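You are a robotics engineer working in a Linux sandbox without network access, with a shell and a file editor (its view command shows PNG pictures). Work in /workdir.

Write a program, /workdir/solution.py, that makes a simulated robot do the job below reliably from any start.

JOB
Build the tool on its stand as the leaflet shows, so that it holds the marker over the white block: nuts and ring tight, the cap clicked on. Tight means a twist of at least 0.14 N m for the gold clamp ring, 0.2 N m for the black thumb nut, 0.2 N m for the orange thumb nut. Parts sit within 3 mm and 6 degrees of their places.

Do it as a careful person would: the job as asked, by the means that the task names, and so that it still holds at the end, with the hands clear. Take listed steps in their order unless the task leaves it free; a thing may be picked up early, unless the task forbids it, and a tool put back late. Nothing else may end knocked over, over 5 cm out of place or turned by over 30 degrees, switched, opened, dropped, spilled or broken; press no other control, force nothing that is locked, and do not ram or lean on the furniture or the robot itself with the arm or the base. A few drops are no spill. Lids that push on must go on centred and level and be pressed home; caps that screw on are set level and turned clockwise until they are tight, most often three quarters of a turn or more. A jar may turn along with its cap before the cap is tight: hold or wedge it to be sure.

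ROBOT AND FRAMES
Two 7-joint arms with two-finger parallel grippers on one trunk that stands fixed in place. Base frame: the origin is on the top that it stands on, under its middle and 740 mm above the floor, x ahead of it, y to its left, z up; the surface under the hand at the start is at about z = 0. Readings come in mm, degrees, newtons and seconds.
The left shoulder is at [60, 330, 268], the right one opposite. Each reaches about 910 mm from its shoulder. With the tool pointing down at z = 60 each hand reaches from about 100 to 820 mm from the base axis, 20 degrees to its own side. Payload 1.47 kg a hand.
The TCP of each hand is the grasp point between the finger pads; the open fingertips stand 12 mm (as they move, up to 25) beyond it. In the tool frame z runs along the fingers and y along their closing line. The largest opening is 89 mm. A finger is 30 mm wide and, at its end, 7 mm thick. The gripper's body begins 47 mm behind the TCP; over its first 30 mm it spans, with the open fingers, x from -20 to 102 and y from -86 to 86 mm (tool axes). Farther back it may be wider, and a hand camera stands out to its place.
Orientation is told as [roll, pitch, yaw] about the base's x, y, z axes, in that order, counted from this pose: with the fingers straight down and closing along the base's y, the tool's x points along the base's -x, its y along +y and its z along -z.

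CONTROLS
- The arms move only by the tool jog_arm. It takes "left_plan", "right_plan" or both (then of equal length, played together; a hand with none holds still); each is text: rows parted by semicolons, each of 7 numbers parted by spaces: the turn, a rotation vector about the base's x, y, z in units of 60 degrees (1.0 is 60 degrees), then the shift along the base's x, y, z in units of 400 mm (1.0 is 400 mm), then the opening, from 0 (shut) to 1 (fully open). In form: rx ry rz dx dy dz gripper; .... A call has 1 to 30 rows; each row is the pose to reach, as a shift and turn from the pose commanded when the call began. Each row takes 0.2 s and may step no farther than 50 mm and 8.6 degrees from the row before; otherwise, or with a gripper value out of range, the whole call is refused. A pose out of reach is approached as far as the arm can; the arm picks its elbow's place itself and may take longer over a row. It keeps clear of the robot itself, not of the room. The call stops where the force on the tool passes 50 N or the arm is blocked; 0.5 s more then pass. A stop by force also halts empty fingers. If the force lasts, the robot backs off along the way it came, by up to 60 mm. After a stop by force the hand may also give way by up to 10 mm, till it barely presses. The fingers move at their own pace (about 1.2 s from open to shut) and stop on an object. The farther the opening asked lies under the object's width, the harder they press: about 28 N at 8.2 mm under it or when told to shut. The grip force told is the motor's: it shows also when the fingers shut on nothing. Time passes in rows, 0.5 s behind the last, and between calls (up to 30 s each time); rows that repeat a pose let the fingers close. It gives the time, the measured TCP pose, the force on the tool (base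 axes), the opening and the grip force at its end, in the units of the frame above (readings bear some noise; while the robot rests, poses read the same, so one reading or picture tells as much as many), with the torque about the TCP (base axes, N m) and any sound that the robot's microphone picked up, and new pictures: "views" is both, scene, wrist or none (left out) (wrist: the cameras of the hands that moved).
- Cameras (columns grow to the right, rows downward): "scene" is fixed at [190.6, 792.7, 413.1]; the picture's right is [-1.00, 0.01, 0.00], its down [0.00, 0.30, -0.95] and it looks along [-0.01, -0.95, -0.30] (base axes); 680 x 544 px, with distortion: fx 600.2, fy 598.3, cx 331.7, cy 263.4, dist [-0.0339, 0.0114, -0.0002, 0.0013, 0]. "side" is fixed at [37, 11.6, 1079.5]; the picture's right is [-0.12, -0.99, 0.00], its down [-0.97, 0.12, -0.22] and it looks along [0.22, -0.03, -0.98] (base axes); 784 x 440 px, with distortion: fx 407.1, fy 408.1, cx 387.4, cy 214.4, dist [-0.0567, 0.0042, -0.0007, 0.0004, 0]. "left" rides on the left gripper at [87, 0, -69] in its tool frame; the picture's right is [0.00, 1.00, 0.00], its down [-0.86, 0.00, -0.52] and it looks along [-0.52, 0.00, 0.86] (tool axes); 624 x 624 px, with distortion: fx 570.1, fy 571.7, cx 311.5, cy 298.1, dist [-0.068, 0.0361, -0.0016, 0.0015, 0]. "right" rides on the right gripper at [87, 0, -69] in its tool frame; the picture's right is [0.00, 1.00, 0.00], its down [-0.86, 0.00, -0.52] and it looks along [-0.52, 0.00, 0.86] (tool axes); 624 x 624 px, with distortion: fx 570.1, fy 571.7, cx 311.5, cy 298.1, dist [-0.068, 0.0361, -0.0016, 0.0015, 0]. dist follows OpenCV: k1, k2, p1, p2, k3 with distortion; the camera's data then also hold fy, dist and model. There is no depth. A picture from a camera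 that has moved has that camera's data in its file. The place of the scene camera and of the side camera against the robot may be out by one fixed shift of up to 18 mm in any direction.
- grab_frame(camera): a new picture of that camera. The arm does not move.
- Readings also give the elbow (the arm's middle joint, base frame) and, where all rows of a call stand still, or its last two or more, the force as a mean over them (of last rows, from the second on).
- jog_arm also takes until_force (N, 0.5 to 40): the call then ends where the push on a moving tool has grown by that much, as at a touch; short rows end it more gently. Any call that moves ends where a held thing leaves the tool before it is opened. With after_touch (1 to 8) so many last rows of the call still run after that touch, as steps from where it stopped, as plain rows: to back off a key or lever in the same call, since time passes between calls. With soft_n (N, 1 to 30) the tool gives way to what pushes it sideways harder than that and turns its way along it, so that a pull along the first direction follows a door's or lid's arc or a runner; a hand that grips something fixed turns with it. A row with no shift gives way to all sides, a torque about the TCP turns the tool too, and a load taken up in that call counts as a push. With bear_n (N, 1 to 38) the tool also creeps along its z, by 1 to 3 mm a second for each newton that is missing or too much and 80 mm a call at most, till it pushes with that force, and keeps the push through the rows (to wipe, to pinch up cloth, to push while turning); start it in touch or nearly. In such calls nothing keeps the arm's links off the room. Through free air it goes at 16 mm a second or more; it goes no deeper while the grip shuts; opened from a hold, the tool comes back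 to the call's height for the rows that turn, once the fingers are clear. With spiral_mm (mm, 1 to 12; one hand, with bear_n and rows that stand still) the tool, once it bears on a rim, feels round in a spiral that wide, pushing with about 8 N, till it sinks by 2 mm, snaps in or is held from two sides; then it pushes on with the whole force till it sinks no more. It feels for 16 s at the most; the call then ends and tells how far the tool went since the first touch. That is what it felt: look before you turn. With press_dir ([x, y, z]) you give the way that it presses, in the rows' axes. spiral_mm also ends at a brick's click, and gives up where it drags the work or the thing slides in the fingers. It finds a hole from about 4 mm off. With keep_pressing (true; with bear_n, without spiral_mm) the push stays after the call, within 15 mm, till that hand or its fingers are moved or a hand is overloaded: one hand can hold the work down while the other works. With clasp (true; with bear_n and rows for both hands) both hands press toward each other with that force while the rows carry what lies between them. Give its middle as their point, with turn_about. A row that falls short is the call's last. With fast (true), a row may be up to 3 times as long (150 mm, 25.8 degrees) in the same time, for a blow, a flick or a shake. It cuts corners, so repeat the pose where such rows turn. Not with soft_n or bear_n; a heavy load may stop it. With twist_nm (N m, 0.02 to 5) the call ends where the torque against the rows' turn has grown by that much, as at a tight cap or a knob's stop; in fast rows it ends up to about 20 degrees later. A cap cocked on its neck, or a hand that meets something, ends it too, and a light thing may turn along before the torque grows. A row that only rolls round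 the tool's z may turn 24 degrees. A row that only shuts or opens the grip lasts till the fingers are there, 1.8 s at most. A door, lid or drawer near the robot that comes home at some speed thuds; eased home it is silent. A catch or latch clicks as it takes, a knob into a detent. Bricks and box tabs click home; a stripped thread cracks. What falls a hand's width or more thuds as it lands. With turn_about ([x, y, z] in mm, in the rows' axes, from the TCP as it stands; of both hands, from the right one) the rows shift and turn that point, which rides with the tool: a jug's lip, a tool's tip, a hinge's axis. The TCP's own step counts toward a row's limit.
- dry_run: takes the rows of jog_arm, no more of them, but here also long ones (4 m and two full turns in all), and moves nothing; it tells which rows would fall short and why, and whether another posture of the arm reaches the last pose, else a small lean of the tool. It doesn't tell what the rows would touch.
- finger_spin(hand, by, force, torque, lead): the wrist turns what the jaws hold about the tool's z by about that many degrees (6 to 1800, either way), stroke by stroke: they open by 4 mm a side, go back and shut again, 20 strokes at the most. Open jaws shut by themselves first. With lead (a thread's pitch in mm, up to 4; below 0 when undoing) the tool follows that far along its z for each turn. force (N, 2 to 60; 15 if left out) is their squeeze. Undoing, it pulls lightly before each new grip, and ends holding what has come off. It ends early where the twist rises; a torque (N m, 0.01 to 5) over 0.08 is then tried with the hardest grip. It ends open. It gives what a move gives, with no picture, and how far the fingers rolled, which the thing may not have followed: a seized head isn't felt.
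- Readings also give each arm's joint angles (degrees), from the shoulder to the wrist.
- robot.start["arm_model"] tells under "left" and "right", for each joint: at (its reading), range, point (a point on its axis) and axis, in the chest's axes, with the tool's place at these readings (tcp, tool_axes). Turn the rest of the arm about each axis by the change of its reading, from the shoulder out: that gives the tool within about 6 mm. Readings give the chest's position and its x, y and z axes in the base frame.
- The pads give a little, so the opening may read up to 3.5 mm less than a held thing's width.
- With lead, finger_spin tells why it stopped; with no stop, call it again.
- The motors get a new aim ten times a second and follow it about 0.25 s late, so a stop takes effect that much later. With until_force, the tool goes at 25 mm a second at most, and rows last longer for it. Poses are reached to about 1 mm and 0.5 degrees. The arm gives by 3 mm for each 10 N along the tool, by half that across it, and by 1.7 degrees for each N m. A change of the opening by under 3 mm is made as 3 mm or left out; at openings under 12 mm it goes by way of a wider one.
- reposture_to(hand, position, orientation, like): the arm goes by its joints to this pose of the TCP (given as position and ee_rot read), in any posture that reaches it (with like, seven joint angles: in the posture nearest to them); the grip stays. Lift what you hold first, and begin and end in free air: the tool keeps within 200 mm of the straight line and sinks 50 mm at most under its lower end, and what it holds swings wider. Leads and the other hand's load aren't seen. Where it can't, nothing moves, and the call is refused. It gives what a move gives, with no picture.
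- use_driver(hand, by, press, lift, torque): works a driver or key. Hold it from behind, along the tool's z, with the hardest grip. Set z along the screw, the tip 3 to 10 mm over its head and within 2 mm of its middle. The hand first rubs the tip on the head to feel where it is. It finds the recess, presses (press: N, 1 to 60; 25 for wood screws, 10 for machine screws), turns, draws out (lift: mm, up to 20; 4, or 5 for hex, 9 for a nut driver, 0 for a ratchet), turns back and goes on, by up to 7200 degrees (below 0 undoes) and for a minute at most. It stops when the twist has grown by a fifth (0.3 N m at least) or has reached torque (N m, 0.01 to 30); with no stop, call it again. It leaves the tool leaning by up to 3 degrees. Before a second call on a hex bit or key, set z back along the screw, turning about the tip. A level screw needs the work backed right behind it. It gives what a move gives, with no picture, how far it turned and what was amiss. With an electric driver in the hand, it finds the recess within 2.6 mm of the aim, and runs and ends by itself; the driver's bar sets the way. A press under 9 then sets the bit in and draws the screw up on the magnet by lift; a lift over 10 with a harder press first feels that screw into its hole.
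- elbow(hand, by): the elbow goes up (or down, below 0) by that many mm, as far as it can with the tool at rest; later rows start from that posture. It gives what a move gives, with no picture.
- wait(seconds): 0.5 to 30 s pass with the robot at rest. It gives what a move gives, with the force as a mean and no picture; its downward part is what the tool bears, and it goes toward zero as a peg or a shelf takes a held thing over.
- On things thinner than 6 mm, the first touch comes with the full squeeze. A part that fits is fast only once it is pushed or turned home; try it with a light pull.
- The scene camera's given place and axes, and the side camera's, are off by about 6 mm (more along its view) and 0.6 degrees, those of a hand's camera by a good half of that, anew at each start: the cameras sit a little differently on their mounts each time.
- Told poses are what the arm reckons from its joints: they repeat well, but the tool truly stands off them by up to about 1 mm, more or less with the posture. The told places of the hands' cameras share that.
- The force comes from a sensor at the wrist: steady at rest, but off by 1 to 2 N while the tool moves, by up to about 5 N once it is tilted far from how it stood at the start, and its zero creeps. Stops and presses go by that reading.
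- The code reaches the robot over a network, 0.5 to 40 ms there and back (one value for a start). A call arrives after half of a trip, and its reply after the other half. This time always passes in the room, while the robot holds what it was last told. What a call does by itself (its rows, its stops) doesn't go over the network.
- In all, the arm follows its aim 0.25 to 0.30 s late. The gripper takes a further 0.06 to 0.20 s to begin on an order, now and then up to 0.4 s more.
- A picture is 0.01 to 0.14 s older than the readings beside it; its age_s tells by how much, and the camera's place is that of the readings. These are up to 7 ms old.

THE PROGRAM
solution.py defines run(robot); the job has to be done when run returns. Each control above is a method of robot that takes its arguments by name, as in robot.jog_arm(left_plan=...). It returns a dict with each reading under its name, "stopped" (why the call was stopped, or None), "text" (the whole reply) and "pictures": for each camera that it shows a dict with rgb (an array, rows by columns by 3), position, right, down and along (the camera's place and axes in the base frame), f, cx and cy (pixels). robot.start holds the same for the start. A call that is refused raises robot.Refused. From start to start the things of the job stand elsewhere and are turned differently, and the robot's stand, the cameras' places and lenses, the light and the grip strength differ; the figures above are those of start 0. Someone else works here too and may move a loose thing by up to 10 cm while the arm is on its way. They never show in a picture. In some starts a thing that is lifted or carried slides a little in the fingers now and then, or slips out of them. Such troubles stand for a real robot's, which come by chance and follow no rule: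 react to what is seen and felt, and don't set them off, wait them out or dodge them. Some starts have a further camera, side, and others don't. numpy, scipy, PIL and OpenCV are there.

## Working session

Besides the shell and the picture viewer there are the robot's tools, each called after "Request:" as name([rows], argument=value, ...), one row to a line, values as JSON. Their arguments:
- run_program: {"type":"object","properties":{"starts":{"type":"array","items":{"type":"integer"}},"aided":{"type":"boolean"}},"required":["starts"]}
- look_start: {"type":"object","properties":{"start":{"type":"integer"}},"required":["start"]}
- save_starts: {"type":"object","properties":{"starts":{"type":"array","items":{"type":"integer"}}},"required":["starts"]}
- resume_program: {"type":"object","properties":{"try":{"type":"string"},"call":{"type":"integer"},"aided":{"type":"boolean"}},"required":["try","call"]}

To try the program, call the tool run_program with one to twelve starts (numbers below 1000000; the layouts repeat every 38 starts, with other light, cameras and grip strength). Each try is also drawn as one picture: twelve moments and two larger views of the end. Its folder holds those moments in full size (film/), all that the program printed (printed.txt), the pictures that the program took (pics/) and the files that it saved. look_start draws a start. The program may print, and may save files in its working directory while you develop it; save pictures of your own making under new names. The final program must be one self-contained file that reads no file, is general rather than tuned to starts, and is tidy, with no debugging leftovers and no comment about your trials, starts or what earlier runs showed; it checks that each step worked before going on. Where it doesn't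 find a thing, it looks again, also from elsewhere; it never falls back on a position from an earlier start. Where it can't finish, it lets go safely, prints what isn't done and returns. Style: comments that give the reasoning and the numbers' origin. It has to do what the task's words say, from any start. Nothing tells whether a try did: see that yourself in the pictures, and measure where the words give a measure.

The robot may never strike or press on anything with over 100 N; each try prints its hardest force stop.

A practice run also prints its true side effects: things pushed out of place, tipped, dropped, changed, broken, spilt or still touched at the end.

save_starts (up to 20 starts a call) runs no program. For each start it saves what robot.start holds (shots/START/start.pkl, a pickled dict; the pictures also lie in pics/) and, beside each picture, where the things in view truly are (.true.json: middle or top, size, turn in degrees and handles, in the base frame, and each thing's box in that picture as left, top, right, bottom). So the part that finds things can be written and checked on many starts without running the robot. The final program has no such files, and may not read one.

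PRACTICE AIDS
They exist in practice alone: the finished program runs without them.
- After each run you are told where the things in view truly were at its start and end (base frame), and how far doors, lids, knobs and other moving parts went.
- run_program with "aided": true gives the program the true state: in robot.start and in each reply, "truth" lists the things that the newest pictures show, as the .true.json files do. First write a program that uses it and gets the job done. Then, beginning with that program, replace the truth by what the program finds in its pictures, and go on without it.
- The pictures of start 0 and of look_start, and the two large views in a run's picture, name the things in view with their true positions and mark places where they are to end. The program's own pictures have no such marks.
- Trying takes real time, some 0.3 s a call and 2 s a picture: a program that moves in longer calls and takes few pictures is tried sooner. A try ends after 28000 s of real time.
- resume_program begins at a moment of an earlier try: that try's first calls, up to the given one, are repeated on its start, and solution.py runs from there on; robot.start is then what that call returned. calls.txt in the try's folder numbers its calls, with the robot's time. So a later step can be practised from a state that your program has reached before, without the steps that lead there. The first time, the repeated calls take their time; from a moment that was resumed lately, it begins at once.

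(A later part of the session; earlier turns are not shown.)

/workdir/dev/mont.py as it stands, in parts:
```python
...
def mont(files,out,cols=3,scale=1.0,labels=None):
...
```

View /workdir/view/a.png

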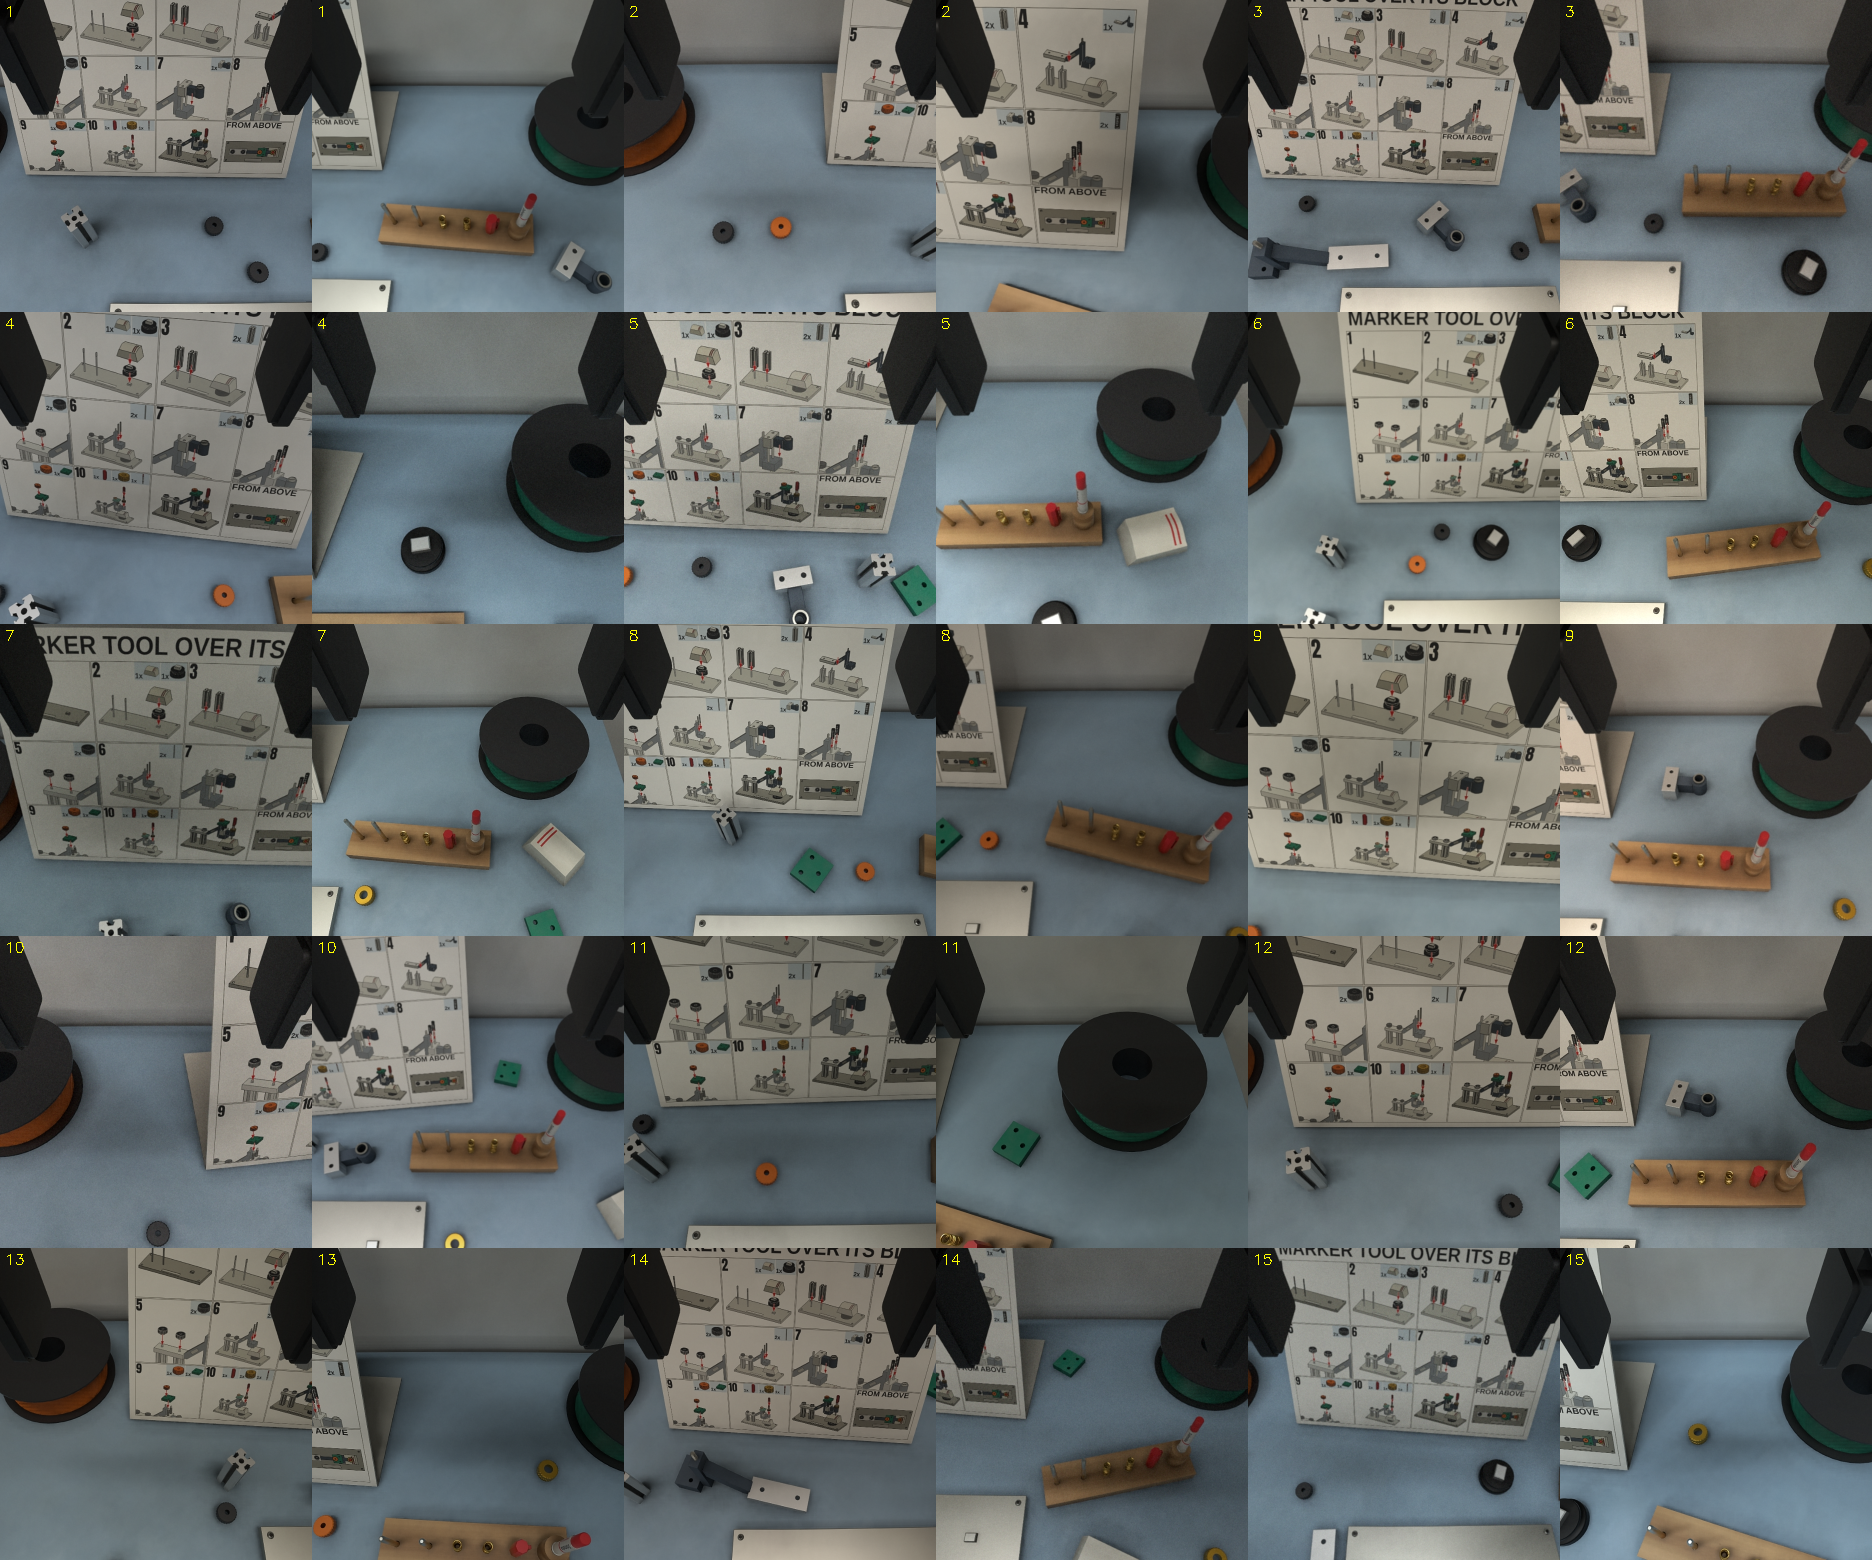

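```bash
cd /workdir; cat > dev/ba.py <<'E'
"""hand-eye by SIFT bundle adjustment over a run's pictures"""
import sys,glob,json,pickle,cv2,numpy as np,os
from scipy.spatial.transform import Rotation as Rot
from scipy.optimize import least_squares
def load(run,pat='*'):
    V={}
    for f in sorted(glob.glob(f'{run}/{pat}.pkl')):
        d=pickle.load(open(f,'rb'))
        if not isinstance(d,dict) or 'pic' not in d: continue
        p=d['pic']; rd=d['read']
        if 'hand' in d: h=d['hand']
        else:
            js=[json.load(open(j)) for j in glob.glob(f'{run}/pics/*_left.json')]
            h='left' if any(np.allclose(j['position'],p['position']) for j in js) else 'right'
        C=np.c_[p['right'],p['down'],p['along']]; u,_,vt=np.linalg.svd(C)
        V[os.path.basename(f)[:-4]]=dict(h=h,rgb=p['rgb'],p=np.array(p['position']),C=u@vt,K=np.array([[p['f'],0,p['cx']],[0,p['fy'],p['cy']],[0,0,1]]),dist=np.array(p['dist']),read=rd)
    return V
if __name__=='__main__':
    run=sys.argv[1]; V=load(run); names=list(V)
    sift=cv2.SIFT_create(contrastThreshold=0.008)
    for v in V.values():
        g=cv2.GaussianBlur(cv2.cvtColor(v['rgb'],cv2.COLOR_RGB2GRAY),(0,0),0.7)
        m=np.full(g.shape,255,np.uint8); m[385:,:120]=0; m[385:,500:]=0
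        kp,de=sift.detectAndCompute(g,m); v['de']=de
        v['n']=cv2.undistortPoints(np.array([k.pt for k in kp]).reshape(-1,1,2)-0.25,v['K'],v['dist'])[:,0]; v['sz']=np.array([k.size for k in kp])
    M=[]; bf=cv2.BFMatcher()
    for i,a in enumerate(names):
        for j,b in enumerate(names[:i]):
            A,B=V[a],V[b]
            if np.linalg.norm(A['p']-B['p'])<40: continue
            mm=[m for m,n in bf.knnMatch(A['de'],B['de'],k=2) if m.distance<0.7*n.distance and A['sz'][m.queryIdx]<9 and B['sz'][m.trainIdx]<9]
            if not mm: continue
            na=np.c_[A['n'][[m.queryIdx for m in mm]],np.ones(len(mm))]; nb=np.c_[B['n'][[m.trainIdx for m in mm]],np.ones(len(mm))]
            da=na@A['C'].T; db=nb@B['C'].T; c=np.cross(da,db); c/=np.linalg.norm(c,axis=1)[:,None]
            ok=np.abs(c@(A['p']-B['p']))<10
            if ok.sum()>=6: M+=[(i,j,x,y) for x,y in zip(na[ok],nb[ok])]
    print(len(M))
    I=np.array([m[0] for m in M]);J=np.array([m[1] for m in M]);NA=np.array([m[2] for m in M]);NB=np.array([m[3] for m in M])
    P=np.array([V[n]['p'] for n in names]);C=np.array([V[n]['C'] for n in names]);H=np.array([V[n]['h']=='right' for n in names]).astype(int)
    def poses(x):
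        e=x[:12].reshape(2,6)[H]; d=x[12:].reshape(-1,6)
        return P+np.einsum('nij,nj->ni',C,e[:,:3])+d[:,:3], Rot.from_rotvec(d[:,3:],degrees=True).as_matrix()@C@Rot.from_rotvec(e[:,3:],degrees=True).as_matrix()
    def res(x):
        p,c=poses(x); da=np.einsum('nij,nj->ni',c[I],NA); db=np.einsum('nij,nj->ni',c[J],NB); t=p[I]-p[J]
        la=np.cross(t,db); lb=np.cross(t,da)
        r=(da*la).sum(1)/np.sqrt((la**2).sum(1)+(lb**2).sum(1))*570
        return r
    def full(x,s):
        r=res(x); r=np.sign(r)*s*np.sqrt(np.log1p((r/s)**2))/0.5
        d=x[12:].reshape(-1,6)
        return np.r_[r,(d/[.4,.4,.4,.05,.05,.05]).ravel(),(x[:12].reshape(2,6)/[4,4,4,.4,.4,.4]).ravel()]
    x=np.zeros(12+6*len(names))
    for s in (5,1.5,0.6):
        o=least_squares(full,x,args=(s,),max_nfev=15); x=o.x; print(s,np.median(abs(res(x))),x[:12].round(2))
    print(np.sqrt(np.diag(np.linalg.inv(o.jac.T@o.jac)))[:12].round(2))
    for k,n in enumerate(names): print(n,V[n]['h'],((I==k)|(J==k)).sum(),x[12+6*k:18+6*k].round(2))
    p,c=poses(x); np.savez(run+'/ba.npz',names=names,p=p,c=c,x=x)
E
time python3 dev/ba.py runs/004_start0
```

```text
3499
5 0.3093966221356524 [-1.97  0.11  1.94  0.35  0.29  0.1  -0.59  0.88 -2.74  0.17  0.5  -0.42]
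1.5 0.21803722110565935 [-0.46  0.32  2.51  0.42 -0.06  0.09  0.02  2.99 -1.27  0.36  0.35 -0.27]
0.6 0.19830595285220773 [-0.15 -0.29  2.5   0.32 -0.12  0.04 -0.32  3.67 -1.47  0.45  0.42 -0.21]
[0.21 0.25 0.36 0.04 0.03 0.04 0.34 0.34 0.42 0.05 0.06 0.05]
block0 right 6 [ 0.3  -0.07  0.01 -0.   -0.02 -0.02]
block1 right 297 [ 0.37 -0.02 -0.04 -0.03 -0.09  0.  ]
body2 left 482 [-0.19 -0.   -0.24 -0.07  0.02  0.02]
body3 left 222 [-0.23  0.34  0.05  0.01 -0.   -0.03]
body4 left 0 [-0.  0. -0.  0. -0. -0.]
body5 left 270 [ 0.22 -0.62  0.14 -0.03  0.01  0.02]
carr0 right 0 [-0.  0. -0. -0.  0.  0.]
carr1 right 7 [-0.1  -0.05 -0.14 -0.01  0.01  0.01]
carr2 right 7 [ 0.1   0.05  0.14  0.02 -0.01 -0.01]
green0 right 6 [ 0.07  1.65  0.3   0.05 -0.   -0.01]
green1 right 12 [-0.54  0.03 -0.36 -0.02  0.02  0.02]
green2 right 12 [ 0.42 -1.68 -0.02 -0.04 -0.02 -0.03]
mark0 right 57 [ 0.15  0.2   0.13  0.04 -0.05 -0.01]
mark1 right 0 [ 0. -0. -0. -0.  0. -0.]
mount1 right 7 [ 0.11  0.02  0.02  0.   -0.   -0.01]
mount2 right 31 [-0.03  0.19  0.47  0.03 -0.03  0.01]
nut0 left 74 [ 0.93  0.64  0.12  0.02 -0.04 -0.01]
nut1 left 91 [ 0.03 -0.18 -0.11  0.01  0.03  0.01]
nut2 left 127 [ 0.08 -0.08 -0.15 -0.01  0.    0.  ]
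onut1 left 34 [ 0.15  0.21 -0.24  0.02 -0.    0.02]
peg0 left 114 [-0.79 -0.14  0.35 -0.01  0.03 -0.  ]
peg1 left 101 [ 0.06 -0.07  0.   -0.    0.01 -0.01]
plate0 left 490 [ 0.28 -0.04  0.32  0.04  0.03 -0.01]
plate1 left 208 [-0.03 -0.13  0.2   0.04  0.01 -0.02]
plate2 left 384 [ 0.28 -0.13  0.15 -0.03 -0.   -0.  ]
plate3 left 235 [ 0.04 -0.12  0.06 -0.03  0.    0.02]
plate5 left 274 [ 0.5  -0.18  0.01  0.04  0.02  0.01]
post0 left 107 [-0.18  0.54 -0.13  0.04  0.    0.  ]
post1 left 596 [-0.43  0.1  -0.16 -0.06  0.03  0.04]
post2 left 435 [-0.26 -0.03 -0.64 -0.02 -0.09 -0.09]
rack1 right 0 [ 0.  0.  0.  0.  0. -0.]
rack2 right 77 [-0.09 -0.16 -0.07 -0.03  0.01 -0.  ]
ring0 right 0 [-0. -0.  0.  0. -0. -0.]
ring1 right 35 [-0.49 -0.1   0.04 -0.    0.01  0.03]
rods0 right 48 [ 0.29 -0.15  0.02 -0.01  0.02  0.  ]
rods1 right 0 [-0.  0.  0. -0.  0.  0.]
rplate2 right 621 [-1.34  0.18 -0.79  0.04  0.03  0.03]
rplate3 right 285 [-0.49 -0.24 -0.23  0.    0.05  0.03]
rplate4 right 257 [ 0.27  0.01  0.09 -0.   -0.02 -0.  ]
stud0 left 398 [ 0.23  0.07  0.24  0.01 -0.    0.03]
stud1 left 591 [ 0.28 -0.06  0.43  0.05  0.03 -0.06]
real	0m16.686s
user	0m28.763s
sys	0m0.536s
```

```bash
cd /workdir; cat > dev/tri.py <<'E'
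import sys; sys.path.insert(0,'/workdir/dev')
from ba import *
V=load('/workdir/runs/004_start0'); Z=np.load('/workdir/runs/004_start0/ba.npz')
for n,p,c in zip(Z['names'],Z['p'],Z['c']): V[n]['p']=p; V[n]['C']=c
def tri(**obs):
    A=np.zeros((3,3));b=np.zeros(3);L=[]
    for n,(u,v) in obs.items():
        w=V[n]; q=cv2.undistortPoints(np.array([[[623.-u%624,623.-v%624]]]),w['K'],w['dist'])[0,0]
        d=w['C']@np.r_[q,1]; d/=np.linalg.norm(d); M=np.eye(3)-np.outer(d,d); A+=M; b+=M@w['p']; L.append((M,w['p']))
    x=np.linalg.solve(A,b); return x,max(np.linalg.norm(M@(x-p)) for M,p in L)
def show(name,o,yaw,**obs):
    x,e=tri(**obs); R=Rot.from_euler('z',yaw,degrees=True).as_matrix()
    print(name,x.round(1),(R.T@(x-np.r_[o,0])).round(1),round(e,2))
if __name__=='__main__':
    o=(264,-30);y=-90
    show('c1',o,y,plate0=(55,381),plate1=(689,388),plate3=(396,1206),plate5=(761,1138))
    show('c2',o,y,plate0=(570,214),plate2=(1645,116),plate3=(201,745),plate5=(1014,803))
    show('A0',o,y,plate0=(141,289),plate2=(1397,412),plate5=(762,1011))
    show('A1',o,y,plate0=(91,170),plate1=(690,252),plate2=(1335,315),plate5=(717,846))
    show('B1',o,y,plate1=(822,249),plate2=(1447,235),plate5=(829,801))
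    show('peg',o,y,plate0=(482,283),plate1=(1110,284),plate2=(1647,201),plate5=(1016,855))
    show('l1',o,y,plate0=(257,344),plate1=(881,351));show('l2',o,y,plate0=(421,370),plate1=(1039,378))
    show('scr',o,y,plate0=(76,362),plate1=(707,371),plate3=(373,1182))
    o=(297,252);y=91
    def B(n,*a): show(n,o,y,**{k:v for k,v in zip(('body2','body3','body4','body5'),a) if v})
    B('ho',(412,288),(1102,354),(1722,319),(495,1027));B('hi',(349,339),(995,356),(1616,322),(374,1029))
    B('bo',(452,288),(1140,383),(1754,350),(544,1052));B('bi',(347,378),(958,387),(1581,355),(333,1056))
    B('fh',(201,480),(772,378),0,(120,1039));B('ffo',(103,459),(737,312),(1357,279),(93,982));B('fno',(171,530),(723,396),(1357,374),(59,1056))
    B('fni',(244,471),(803,396),0,(156,1055));B('cno',(204,349),(770,298),(1393,350),(127,902));B('cni',(235,329),(808,297),0,(170,901))
    B('stud',(190,283),(779,244),(1396,318),(144,840));B('st',0,(817,319),(1439,342),(176,945));B('sb',0,(961,370),(1583,339),(336,1043))
    B('st2',0,(820,284),(1439,299),(183,917))
    o=(590,-248);y=-66
    def B(n,*a): show(n,o,y,**{k:v for k,v in zip(('carr0','carr1','carr2'),a) if v})
    B('h1',(289,250),(912,250),(1574,256));B('h2',(245,310),(862,299),(1503,275));B('boss',(374,357),(1006,334),(1599,345));B('c1',(282,213),(907,222),(1585,234));B('c2',(255,349),(872,336),(1489,304))
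    B('arm',(283,319),(902,315),(1532,299));B('arm2',(312,280),(934,283),(1578,290))
    o=(242,-509);y=-84
    def B(n,*a): show(n,o,y,**{k:v for k,v in zip(('green0','green1','green2'),a) if v})
    B('h',(315,1534),(913,1548),(1527,1568));B('h',(275,1609),(936,1610),(1599,1603));B('h',(369,1600),(992,1554),(1588,1526))
    o=(251,-329);y=-27
    show('key',o,y,mount1=(965,951),mount2=(1611,934));show('key',o,y,mount1=(896,930),mount2=(1539,956))
    o=(76,-109);y=161
    show('b',o,y,block0=(292,421),block1=(921,419));show('b',o,y,block0=(432,371),block1=(1015,376));show('b',o,y,block0=(214,259),block1=(865,296));show('b',o,y,block0=(342,224),block1=(959,255));show('b0',o,y,block0=(304,479),block1=(931,428))
    show('s',o,y,block0=(240,265),block1=(885,303));show('s',o,y,block0=(248,281),block1=(891,316));show('s',o,y,block0=(343,238),block1=(959,271))
    o=(425,-330);y=-91
    show('r',o,y,rack1=(121,993),rack2=(718,1089),rods0=(1410,1062),rods1=(179,1648));show('r',o,y,rack1=(514,902),mark0=(1039,1639))
    show('r',o,y,rack1=(513,1004),rack2=(1160,1100),mark0=(1060,1736))
    show('rod',o,y,rack1=(110,945),rack2=(750,932),rods0=(1461,819),rods1=(198,1545));show('rod',o,y,rack1=(199,947),rack2=(832,933),rods0=(1594,821),rods1=(347,1546))
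    show('rodb',o,y,rack2=(770,1051),rods0=(1477,1007),rods1=(231,1577));show('rodb',o,y,rack2=(840,1053),rods0=(1580,1009),rods1=(330,1580))
    show('spr',o,y,rack1=(281,945),rack2=(902,1007),rods0=(1680,940),rods1=(432,1568));show('spr',o,y,rack1=(346,947),rack2=(968,1009),rods0=(1778,942),rods1=(529,1570))
    show('cap',o,y,rack1=(417,948),mark0=(888,1577),mark1=(1514,1573));show('mtop',o,y,rack1=(563,945),mark0=(1008,1368),mark1=(1652,1524))
    show('cup',o,y,mark0=(994,1602),mark1=(1617,1579))
E
python3 dev/tri.py
```

```text
c1 [231.9  89.6  12.5] [-119.6  -32.1   12.5] 0.66
c2 [ 350.2 -219.3   12. ] [189.3  86.2  12. ] 1.38
A0 [290.1  50.7  15. ] [-80.7  26.1  15. ] 0.57
A1 [290.9  50.1 108.5] [-80.1  26.9 108.5] 0.45
B1 [291.3  -4.5 108.1] [-25.5  27.3 108.1] 0.34
peg [ 291.3 -149.8   18.2] [119.8  27.3  18.2] 0.74
l1 [253.4 -19.8  14.7] [-10.2 -10.6  14.7] 0.24
l2 [ 238.1 -109.3   13.4] [ 79.3 -25.9  13.4] 0.1
scr [242.1  79.2  14.6] [-109.2  -21.9   14.6] 0.4
ho [299.1 167.6  14.6] [-84.4  -0.6  14.6] 0.36
hi [297.9 222.8  14.9] [-29.2  -0.4  14.9] 0.24
bo [282.9 150.8  14.6] [-101.    15.8   14.6] 0.57
bi [281.4 241.7  14.3] [-10.   15.8  14.3] 0.73
fh [281.4 330.6  25.2] [78.9 14.2 25.2] 0.24
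ffo [319.3 353.9  24.5] [101.5 -24.   24.5] 0.58
fno [272.  352.5  25.7] [100.9  23.2  25.7] 0.91
fni [273.2 314.8  23.6] [63.2 22.7 23.6] 0.83
cno [284.9 316.1  89.4] [64.3 11.  89.4] 0.64
cni [285.6 301.4  88.7] [49.6 10.5 88.7] 0.24
stud [296.5 309.8 107.8] [ 57.8  -0.5 107.8] 0.62
st [288.3 302.6  67.9] [50.7  7.8 67.9] 0.56
sb [289.6 240.1  15.1] [-11.7   7.6  15.1] 0.54
st2 [306.  302.8  68.8] [50.7 -9.9 68.8] 0.55
h1 [ 595.  -217.5   31. ] [-25.8  16.9  31. ] 0.82
h2 [ 569.3 -228.9   31.3] [-25.9 -11.2  31.3] 1.04
boss [ 602.1 -267.9   36.9] [23.1  3.  36.9] 0.86
c1 [ 599.7 -204.2   31.2] [-36.1  26.7  31.2] 1.05
c2 [ 565.5 -243.6   30.8] [-14.  -20.6  30.8] 1.04
arm [ 579.7 -238.8   27.9] [-12.6  -5.6  27.9] 1.0
arm2 [ 596.6 -231.2   25.9] [-12.7  12.9  25.9] 1.08
h [ 242.9 -497.5   15.3] [-11.4   2.1  15.3] 3.09
h [ 231.4 -519.5   14.7] [  9.3 -11.6  14.7] 3.23
h [ 258.7 -516.7   15.3] [ 9.4 15.9 15.3] 3.15
key [ 260.7 -340.1   34.4] [13.7 -5.5 34.4] 0.74
key [ 240.2 -330.6   34.1] [-8.9 -6.3 34.1] 0.68
b [ 100.9 -144.3   39.9] [-35.1  25.3  39.9] 0.46
b [119.5 -94.7  30.7] [-36.5 -27.7  30.7] 0.01
b [  36.  -121.7   41.1] [33.7 25.  41.1] 0.03
b [ 53.7 -71.7  33.8] [ 33.2 -28.   33.8] 0.06
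b0 [ 110.1 -147.9    5.4] [-44.9  25.7   5.4] 0.21
s [  45.8 -117.    42.3] [26.  17.4 42.3] 0.17
s [  52.6 -119.3   41.6] [18.7 17.4 41.6] 0.09
s [ 60.  -77.8  35.9] [ 25.3 -24.3  35.9] 0.0
r [ 402.1 -216.6   20.5] [-113.   -24.9   20.5] 0.71
r [ 456.6 -447.5   20.7] [116.9  33.6  20.7] 0.2
r [ 396.9 -446.8   20.7] [117.3 -26.1  20.7] 0.4
rod [ 427.4 -239.   100.6] [-91.    0.8 100.6] 0.4
rod [ 427.  -279.3  100.5] [-50.7   1.1 100.5] 0.26
rodb [ 430.9 -236.7   21.5] [-93.4   4.3  21.5] 0.25
rodb [ 429.8 -276.9   21.8] [-53.2   3.9  21.8] 0.38
spr [ 429.5 -312.2   54.5] [-17.8   4.2  54.5] 0.69
spr [ 428.8 -346.9   54.4] [16.9  4.1 54.4] 0.52
cap [ 427.8 -381.7   71.1] [51.6  3.7 71.1] 0.72
mtop [ 427.2 -421.6  147. ] [ 91.6   3.8 147. ] 0.49
cup [ 427.1 -421.7   60.8] [91.7  3.7 60.8] 0.0
```

```bash
cd /workdir; mkdir -p src; cat > dev/vis0.py <<'E'
import numpy as np, cv2
from scipy.spatial import ConvexHull
from scipy.spatial.transform import Rotation as Rot
class Shape:
    def __init__(s,counts=None,gap=1.5):
        s.P=[];s.T=[];s.Rd=[];s.solids=[];s.counts=[];s.given=counts;s.gap=gap
    def _n(s,length):
        n=s.given[len(s.counts)] if s.given else max(2,int(round(length/s.gap))); s.counts.append(n); return n
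    def line(s,a,b,r=0.):
        a,b=np.array(a,float),np.array(b,float);L=np.linalg.norm(b-a);n=s._n(L)
        t=(np.arange(n)+1)/(n+1)
        s.P.append(a+t[:,None]*(b-a));s.T.append(np.tile((b-a)/L,(n,1)));s.Rd.append(np.full(n,r))
    def loop(s,pts):
        for a,b in zip(pts,np.roll(pts,-1,0)): s.line(a,b)
    def circle(s,x,y,z,r):
        n=s._n(max(2*np.pi*r,20*s.gap));a=np.arange(n)*2*np.pi/n
        s.P.append(np.c_[x+r*np.cos(a),y+r*np.sin(a),np.full(n,z)]);s.T.append(np.c_[-np.sin(a),np.cos(a),0*a]);s.Rd.append(np.zeros(n))
    def solid(s,pts):
        s.solids.append(np.array(pts,float))
    def prism(s,lo,hi,bottom=True):
        if bottom: s.loop(lo)
        s.loop(hi)
        for a,b in zip(lo,hi): s.line(a,b)
        s.solid(np.r_[lo,hi])
    def box(s,x0,x1,y0,y1,z0,z1,bottom=True): s.prism(rect(x0,x1,y0,y1,z0),rect(x0,x1,y0,y1,z1),bottom)
    def cyl(s,x,y,r,z0,z1,top=True,bottom=True):
        for k in(-1,1): s.line((x,y,z0),(x,y,z1),k*r)
        if top: s.circle(x,y,z1,r)
        if bottom: s.circle(x,y,z0,r)
        a=np.arange(16)*np.pi/8
        s.solid([(x+r*np.cos(t),y+r*np.sin(t),z) for z in(z0,z1) for t in a])
    def done(s):
        s.P=np.concatenate(s.P);s.T=np.concatenate(s.T);s.Rd=np.concatenate(s.Rd);return s
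    def planes(s):
        return [np.unique(ConvexHull(p).equations.round(5),axis=0) for p in s.solids]
    def points(s,eye):
        d=eye-s.P; d=d-s.T*(d*s.T).sum(1)[:,None]; L=np.linalg.norm(d,axis=1); d/=L[:,None]
        k=np.abs(s.Rd)/np.maximum(L,np.abs(s.Rd)+1)
        return s.P+(s.Rd*np.sqrt(1-k*k))[:,None]*np.cross(s.T,d)+(np.abs(s.Rd)*k)[:,None]*d
def rect(x0,x1,y0,y1,z): return np.array([(x0,y0,z),(x1,y0,z),(x1,y1,z),(x0,y1,z)],float)
def hidden(planes,P,eye,shrink=0.25):
    out=np.zeros(len(P),bool);D=eye-P
    for E in planes:
        h=P@E[:,:3].T+E[:,3]+shrink; k=D@E[:,:3].T
        with np.errstate(divide='ignore',invalid='ignore'): t=-h/k
        lo=np.where(k<0,t,0).max(1).clip(0); hi=np.where(k>=0,t,1).min(1)
        out|=hi>lo
    return out
def project(v,Q):
    x=Q[:,:2]/Q[:,2:]; r2=(x*x).sum(1); k1,k2,p1,p2,_=v['dist']; f=1+k1*r2+k2*r2*r2; a,b=x.T
    return np.c_[(a*f+2*p1*a*b+p2*(r2+2*a*a))*v['K'][0,0]+v['K'][0,2],(b*f+p1*(r2+2*b*b)+2*p2*a*b)*v['K'][1,1]+v['K'][1,2]]
def grads(v):
    if 'gx' not in v:
        im=cv2.GaussianBlur(v['rgb'].astype(np.float32),(0,0),0.7)
        v['gx']=cv2.Sobel(im,cv2.CV_32F,1,0)/8; v['gy']=cv2.Sobel(im,cv2.CV_32F,0,1)/8
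    return v['gx'],v['gy']
def search(v,uv,nrm,reach):
    gx,gy=grads(v); s=np.arange(-reach-1,reach+1.01,0.5); t=np.c_[-nrm[:,1],nrm[:,0]]; G=0
    for o in(-1.5,0,1.5):
        m=(uv[:,None]+s[None,:,None]*nrm[:,None]+o*t[:,None]).astype(np.float32)
        G=G+cv2.remap(gx,m,None,cv2.INTER_CUBIC)*nrm[:,None,:1]+cv2.remap(gy,m,None,cv2.INTER_CUBIC)*nrm[:,None,1:]
    g=np.linalg.norm(G,axis=2)/3
    c=g[:,1:-1]; pk=(c>=g[:,:-2])&(c>g[:,2:])
    sc=pk*np.sqrt(c)*np.exp(-0.5*(s[1:-1]/reach)**2*1.5); i=sc.argmax(1); n=np.arange(len(uv))
    a,b,c=g[n,i],g[n,i+1],g[n,i+2]
    d=s[i+1]+0.25*(a-c)/np.minimum(a-2*b+c,-1e-6)
    return np.where(sc[n,i]>0,d,0),b*(sc[n,i]>0)
E
cat > dev/dims.py <<'E'
import sys; sys.path.insert(0,'/workdir/dev')
from ba import load
from vis0 import *
import pickle
V=load('/workdir/runs/004_start0'); Z=np.load('/workdir/runs/004_start0/ba.npz'); names=list(V)
def stand(s,d):
    s.box(-d['L'],d['L'],-d['W'],d['W'],0,d['T'],False)
    for a in(-1,1):
        for b in(-1,1): s.circle(a*d['sx'],b*d['sy'],d['T']+.5,d['sr'])
    s.loop(rect(d['l0'],d['l1'],d['l2'],d['l3'],d['T']+.2))
    for x in(d['a'],d['b']):
        s.cyl(x,0,d['r'],d['T'],92,False); s.cyl(x,0,d['r2'],94,d['H']-1.5,False,False); s.circle(x,0,d['H'],d['r3'])
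    s.prism(rect(d['p']-d['px'],d['p']+d['px'],-d['py'],d['py'],d['T']),rect(d['p']-d['px2'],d['p']+d['px2'],-d['py2'],d['py2'],d['pz']))
def body(s,d):
    s.box(-101.5,d['b1'],-d['bw'],d['bw'],0,d['bt'])
    for x in(d['h0'],d['h1']): s.circle(x,0,d['bt'],d['hr'])
    s.box(d['f0'],d['f1'],-d['fw'],d['fw'],0,d['ft'])
    for y in(-1,1): s.circle(d['rx'],y*d['ry'],d['ft'],d['rr'])
    s.box(d['c0'],d['f0'],-d['cw'],d['cw'],0,d['ct'])
    s.cyl(d['sx'],0,d['sr'],d['ct'],d['st']-1.5,False); s.circle(d['sx'],0,d['st'],d['sr2'])
    q=[(d['b1'],d['z0']),(d['c0'],d['z1']),(d['c0'],d['z1']-d['th']),(d['b1'],d['z0']-d['th'])]
    for y in(-1,1):
        s.line((q[0][0],y*d['sw'],q[0][1]),(q[1][0],y*d['sw'],q[1][1])); s.line((q[3][0]+10,y*d['sw'],q[3][1]+10*(d['z1']-d['z0'])/(d['c0']-d['b1'])),(q[2][0],y*d['sw'],q[2][1]))
    s.solid([(x,y*d['sw'],z) for x,z in q for y in(-1,1)])
def carr(s,d):
    s.box(-36.5,d['x1'],-d['w'],d['w'],0,d['t'])
    for y in(-1,1): s.circle(d['hx'],y*d['hy'],d['t'],d['hr'])
    s.box(d['x1'],d['bx']-9,-d['aw'],d['aw'],0,d['at'])
    s.cyl(d['bx'],0,d['R'],0,d['ht']); s.cyl(d['bx'],0,d['r'],d['ht'],d['top']); s.circle(d['bx'],0,d['top'],d['ri'])
def green(s,d):
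    s.box(-d['l'],d['l'],-d['w'],d['w'],0,d['t']); s.circle(d['a'],0,d['t'],d['r'])
    for y in(-1,1): s.circle(d['b'],y*d['y'],d['t'],d['r2'])
def mount(s,d):
    s.cyl(0,0,d['r0'],0,d['z0']); s.cyl(0,0,d['r1'],d['z1'],d['z2'])
    s.box(-d['kx'],d['kx'],-d['ky'],d['ky'],d['z2'],d['kz']); s.loop(rect(-d['tx'],d['tx'],-d['ty'],d['ty'],d['tz']))
def block(s,d):
    def at(y,z): return d['l']-d['sl']*z
    ys=np.linspace(-1,1,9); zs=d['z']+d['zy']*ys+d['zq']*ys**2+d['zc']*ys**3+d['z4']*ys**4
    for k in(-1,1):
        top=[(k*at(y,z),y*d['w'],z) for y,z in zip(ys,zs)]
        s.loop(np.array([(k*d['l'],-d['w'],0)]+top+[(k*d['l'],d['w'],0)]))
    for y,z in((-1,zs[0]),(1,zs[-1])):
        s.line((-d['l'],y*d['w'],0),(d['l'],y*d['w'],0)); s.line((-at(y,z),y*d['w'],z),(at(y,z),y*d['w'],z))
    s.solid([(k*at(y,z),y*d['w'],z) for k in(-1,1) for y,z in((-1,0),(1,0),(-1,zs[0]),(1,zs[-1]),(.25,zs[5]))])
def nut(s,d):
    s.cyl(0,0,d['r'],d['z0'],d['z1']); s.circle(0,0,d['z1'],d['ri'])
def post(s,d):
    w,c,g=d['w'],d['c'],d['g']
    for k in range(4):
        R=Rot.from_euler('z',90*k,degrees=True).as_matrix()
        for y in(-1,1):
            s.line(R@(w,y*g,d['h']),R@(w,y*(w-c),d['h'])); s.line(R@(w,y*g,0),R@(w,y*g,d['h'])); s.line(R@(w,y*(w-c),0),R@(w,y*(w-c),d['h'])); s.line(R@(w,y*g,0),R@(w,y*(w-c),0))
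        s.line(R@(d['core'],-2.5,d['h']),R@(d['core'],2.5,d['h']))
    s.circle(0,0,d['h'],d['r']); s.solid([(a*u,b*v,z) for a in(-1,1) for b in(-1,1) for u,v in((w,w-c),(w-c,w)) for z in(0,d['h'])])
def rack(s,d):
    s.box(-d['l'],d['l'],-d['w'],d['w'],0,d['t'],False)
    s.cyl(d['m'],0,d['cr'],d['t'],d['ct']); s.cyl(d['m'],0,d['kr'],d['ct'],d['kt']); s.cyl(d['m'],0,d['br'],d['kt'],d['bt'],True,False); s.cyl(d['m'],0,d['er'],d['bt'],d['et']-1,False,False); s.circle(d['m'],0,d['et'],d['er2'])
    s.cyl(d['c'],0,d['capr'],d['t'],d['capt']-1.5,False,True); s.circle(d['c'],0,d['capt'],d['capr2'])
    for x in(d['s0'],d['s1']): s.circle(x,0,d['st'],d['sr']); s.cyl(x,0,d['sr'],d['t'],d['st'],False,False)
    for x in(d['h0'],d['h1']): s.circle(x,0,d['t'],d['hr'])
M=dict(
 stand=(stand,dict(L=155,W=60,T=12,sx=145,sy=50,sr=4.7,l0=-45,l1=45,l2=-53,l3=-37,a=-115,b=-60,r=2.6,r2=3,r3=2,H=107,p=85,px=9,py=7,px2=8,py2=6,pz=17)),
 body=(body,dict(b1=-10,bw=17,bt=12,h0=-84.5,h1=-29.5,hr=3.5,f0=64,f1=101.5,fw=24,ft=24,rx=79,ry=14,rr=3.4,c0=50,cw=11,ct=88,sx=57.5,sr=3,st=108,sr2=2,z0=14,z1=67,th=24,sw=9)),
 carr=(carr,dict(x1=-14,w=24,t=30,hx=-26,hy=14,hr=3.4,bx=23,aw=9,at=26,R=13,ht=30,r=9.5,top=36,ri=7)),
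 green=(green,dict(l=22,w=24,t=12,a=-11,b=10,y=14,r=3.4,r2=3.4)),
 mount=(mount,dict(r0=28,z0=12,r1=25,z1=20,z2=25,kx=12,ky=9,kz=32,tx=10.5,ty=7.5,tz=34)),
 block=(block,dict(l=45,w=27,sl=.28,z=41,zy=4,zq=-6,zc=0,z4=0)),
 nut=(nut,dict(r=12.7,z0=3,z1=15,ri=3.2)), ring=(nut,dict(r=13.7,z0=1,z1=15,ri=6.3)),
 post=(post,dict(w=12.5,c=1,g=3.3,h=75,core=7,r=3.4)),
 rack=(rack,dict(l=115,w=30,t=20,m=90,cr=14,ct=58,kr=7,kt=60,br=6,bt=120,er=5,et=145,er2=4,c=50,capr=7,capt=69,capr2=6,s0=-20,s1=15,st=53.5,sr=5,h0=-95,h1=-55,hr=3.5)))
I=[('stand',291,-65,-90),('body',297,252,91),('carr',591,-246,-66),('green',244,-509,-84),('mount',251,-329,-27),('block',76,-109,161),('nut',381,13,0),('nut',397,-104,0),('nut',159,-12,0),('ring',151,-204,0),('post',388,150,-132),('post',155,217,3),('rack',428.5,-332,-91)]
keys=[(m,k) for m in M for k in M[m][1]]
x=np.r_[Z['x'],np.array([i[1:] for i in I],float).ravel(),[M[m][1][k] for m,k in keys]]; x0=x.copy(); nv=12+6*len(names); x0[:nv]=0; ni=nv+3*len(I)
sig=np.r_[[4,4,4,.4,.4,.4]*2,[.4,.4,.4,.05,.05,.05]*len(names),[5]*(3*len(I)),[2]*len(keys)]
import os
if os.path.exists('dev/dims.npy') and len(np.load('dev/dims.npy'))==len(x): x=np.load('dev/dims.npy')
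counts={}
def shape(m,x):
    s=Shape(counts.get(m)); M[m][0](s,{k:x[ni+j] for j,(mm,k) in enumerate(keys) if mm==m}); counts[m]=s.counts; return s.done()
def cam(k,x):
    v=V[names[k]]; e=x[6:12] if v['h']=='right' else x[:6]; d=x[12+6*k:18+6*k]
    return v['p']+v['C']@e[:3]+d[:3],Rot.from_rotvec(d[3:],degrees=True).as_matrix()@v['C']@Rot.from_rotvec(e[3:],degrees=True).as_matrix()
def pose(i,x):
    a=x[nv+3*i:nv+3*i+3]; return np.r_[a[:2],0],Rot.from_euler('z',a[2],degrees=True).as_matrix()
def proj(k,i,x,s,sel=slice(None),tang=False):
    p,C=cam(k,x); t,R=pose(i,x); eye=R.T@(p-t); P=s.points(eye)[sel]; Q=((P@R.T+t)-p)@C
    uv=project(V[names[k]],Q)
    if tang: return uv,project(V[names[k]],Q+0.1*s.T[sel]@R.T@C)-uv,P,eye,Q
    return uv
def draw(out,items):
    from mont import mont
    ims=[]
    S={m:shape(m,x) for m in M}
    for n,i in items:
        k=names.index(n); s=S[I[i][0]]; uv,t,P,eye,Q=proj(k,i,x,s,tang=True); uv=uv[~hidden(s.planes(),P,eye)]
        lo=np.maximum(uv.min(0)-12,0).astype(int); hi=np.minimum(uv.max(0)+12,623).astype(int); z=620/max(hi-lo)
        im=(255*(V[n]['rgb'][:,:,::-1]/255.)**.7).astype(np.uint8)
        im=cv2.warpAffine(im,np.array([[z,0,-z*lo[0]],[0,z,-z*lo[1]]]),(620,620),flags=cv2.INTER_CUBIC)
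        for u in (uv-lo)*z: cv2.circle(im,(int(u[0]*16),int(u[1]*16)),14,(0,0,255),-1,cv2.LINE_AA,4)
        ims.append(cv2.rotate(im,cv2.ROTATE_180))
    mont(ims,out,3,1,[n for n,_ in items])
if __name__=='__main__':
  for reach in map(float,sys.argv[1:]):
    S={m:shape(m,x) for m in M}; PL={m:S[m].planes() for m in M}
    SD={}
    for j,(m,_) in enumerate(keys):
        y=x.copy(); y[ni+j]+=.01; SD[j]=shape(m,y)
    A=np.diag(1/sig**2); b=(x0-x)/sig**2; rr=[]
    for k,n in enumerate(names):
        for i,inst in enumerate(I):
            m=inst[0]; s=S[m]; uv,t,P,eye,Q=proj(k,i,x,s,tang=True)
            ok=(Q[:,2]>50)&(Q[:,2]<420)&(uv>8).all(1)&(uv<615).all(1)&(np.abs(Q[:,:2]/Q[:,2:]).max(1)<.6)&~((uv[:,1]>390)&((uv[:,0]<115)|(uv[:,0]>505)))
            if ok.sum()<30: continue
            ok&=~hidden(PL[m],P,eye); tl=np.linalg.norm(t,axis=1); ok&=tl>0.1*570/Q[:,2]*.25
            if ok.sum()<30: continue
            uv=uv[ok]; nr=np.c_[-t[ok,1],t[ok,0]]/tl[ok,None]; d,g=search(V[n],uv,nr,reach)
            w=np.clip((g-1.5)/6,0,1)/(1+(d/(reach*.35))**2)**2/1.5**2; rr+=list(d[g>4])
            idx=list(range(6,12) if V[n]['h']=='right' else range(6))+list(range(12+6*k,18+6*k))+list(range(nv+3*i,nv+3*i+3)); J=[]
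            for j in idx:
                y=x.copy(); y[j]+=.01; J.append(((proj(k,i,y,s,ok)-uv)*nr).sum(1)/.01)
            for j,(mm,_) in enumerate(keys):
                if mm==m: idx.append(ni+j); J.append(((proj(k,i,x,SD[j],ok)-uv)*nr).sum(1)/.01)
            J=np.array(J).T; A[np.ix_(idx,idx)]+=J.T@(J*w[:,None]); b[idx]+=J.T@(w*d)
    x=x+np.linalg.solve(A,b)*1.3; print(reach,np.median(np.abs(rr)),x[:12].round(2))
  np.save('dev/dims.npy',x)
  for i,inst in enumerate(I): print(inst,x[nv+3*i:nv+3*i+3].round(2))
  for m in M: print(m,' '.join(f'{k}={x[ni+j]:.2f}' for j,(mm,k) in enumerate(keys) if mm==m))
  print(x[12:nv].reshape(-1,6).std(0))
  draw('view/a.png',[('plate0',0),('plate5',0),('body2',1),('body5',1),('carr1',2),('green1',3),('mount1',4),('block0',5),('mark0',12)])
E
time python3 dev/dims.py 8 8 6 6 5 4 4 3 3 3 2 2 2 2
```

```text
8.0 1.6437578505195507 [-0.46 -1.13  2.79  0.2  -0.12  0.01 -0.27  2.25 -1.53  0.4   0.48 -0.28]
8.0 0.5712834547319381 [-0.69 -1.18  3.05  0.21 -0.08  0.    0.2   1.9  -1.24  0.42  0.42 -0.27]
6.0 0.4065813215056699 [-0.82 -1.36  3.23  0.21 -0.06 -0.    0.25  1.77 -1.17  0.45  0.43 -0.25]
6.0 0.3569123808819744 [-0.87 -1.41  3.31  0.21 -0.06 -0.    0.28  1.69 -0.99  0.45  0.43 -0.27]
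5.0 0.33296148186773633 [-0.89 -1.44  3.31  0.22 -0.05 -0.01  0.3   1.59 -0.98  0.44  0.42 -0.28]
4.0 0.30830135685023025 [-0.9  -1.46  3.32  0.22 -0.05 -0.01  0.27  1.55 -0.96  0.44  0.43 -0.28]
4.0 0.29191159772169184 [-0.89 -1.44  3.33  0.22 -0.06 -0.01  0.22  1.53 -0.96  0.44  0.43 -0.28]
3.0 0.2842731231011346 [-0.88 -1.47  3.35  0.22 -0.06 -0.02  0.2   1.51 -0.93  0.43  0.43 -0.28]
3.0 0.2758762809675063 [-0.87 -1.48  3.36  0.21 -0.06 -0.01  0.19  1.51 -0.92  0.43  0.43 -0.28]
3.0 0.27249322674939797 [-0.87 -1.49  3.37  0.21 -0.06 -0.01  0.18  1.5  -0.92  0.43  0.43 -0.28]
2.0 0.2658993123251653 [-0.86 -1.54  3.4   0.2  -0.06 -0.01  0.17  1.47 -0.88  0.43  0.43 -0.28]
2.0 0.2552162863445798 [-0.86 -1.57  3.4   0.19 -0.06 -0.01  0.18  1.45 -0.87  0.42  0.43 -0.28]
2.0 0.2501486388395527 [-0.85 -1.59  3.41  0.19 -0.06 -0.01  0.17  1.43 -0.85  0.42  0.43 -0.28]
2.0 0.24738297369110754 [-0.85 -1.61  3.41  0.18 -0.06 -0.    0.17  1.42 -0.84  0.42  0.43 -0.28]
('stand', 291, -65, -90) [290.93 -64.77 -89.92]
('body', 297, 252, 91) [297.01 252.04  91.18]
('carr', 591, -246, -66) [ 591.83 -248.16  -65.88]
('green', 244, -509, -84) [ 243.55 -508.81  -83.96]
('mount', 251, -329, -27) [ 251.81 -329.6   -26.55]
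('block', 76, -109, 161) [  77.03 -109.05  160.98]
('nut', 381, 13, 0) [3.8238e+02 1.2980e+01 1.0000e-02]
('nut', 397, -104, 0) [ 397.69 -104.14    0.  ]
('nut', 159, -12, 0) [160.29 -12.35   0.  ]
('ring', 151, -204, 0) [ 151.86 -204.08   -0.  ]
('post', 388, 150, -132) [ 388.2   150.19 -131.1 ]
('post', 155, 217, 3) [155.35 216.89   3.64]
('rack', 428.5, -332, -91) [ 427.02 -331.2   -91.12]
stand L=154.56 W=59.58 T=12.01 sx=144.04 sy=49.00 sr=4.47 l0=-45.00 l1=45.15 l2=-52.94 l3=-36.80 a=-115.11 b=-60.08 r=2.68 r2=2.88 r3=2.98 H=106.77 p=85.09 px=7.83 py=5.82 px2=8.17 py2=6.16 pz=18.03
body b1=-10.91 bw=16.83 bt=13.78 h0=-84.69 h1=-29.64 hr=3.32 f0=64.33 f1=101.24 fw=23.87 ft=23.77 rx=78.43 ry=14.01 rr=2.96 c0=50.71 cw=11.43 ct=88.74 sx=57.49 sr=2.84 st=107.71 sr2=2.00 z0=14.94 z1=69.42 th=22.70 sw=8.85
carr x1=-13.86 w=23.85 t=29.63 hx=-25.75 hy=14.00 hr=3.27 bx=23.37 aw=8.80 at=25.48 R=12.97 ht=29.91 r=9.43 top=36.02 ri=7.06
green l=22.01 w=24.02 t=11.93 a=-11.04 b=10.00 y=14.05 r=3.38 r2=3.35
mount r0=28.28 z0=8.37 r1=25.37 z1=24.26 z2=24.46 kx=11.26 ky=10.89 kz=30.86 tx=10.05 ty=8.01 tz=34.62
block l=44.90 w=26.94 sl=0.26 z=38.99 zy=2.56 zq=-5.89 zc=1.03 z4=0.44
nut r=13.04 z0=1.18 z1=14.00 ri=2.97
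ring r=12.98 z0=-0.10 z1=15.34 ri=6.16
post w=12.26 c=0.04 g=2.90 h=75.20 core=7.15 r=3.12
rack l=115.00 w=29.92 t=19.96 m=90.00 cr=13.89 ct=60.29 kr=6.84 kt=63.13 br=6.12 bt=118.29 er=5.12 et=145.21 er2=4.86 c=49.95 capr=7.50 capt=69.21 capr2=6.41 s0=-19.97 s1=15.06 st=50.21 sr=4.98 h0=-95.02 h1=-55.03 hr=3.67
[0.26483813 0.21799427 0.29065199 0.02683058 0.01976831 0.0292658 ]
real	0m17.858s
user	0m31.860s
sys	0m0.388s
```

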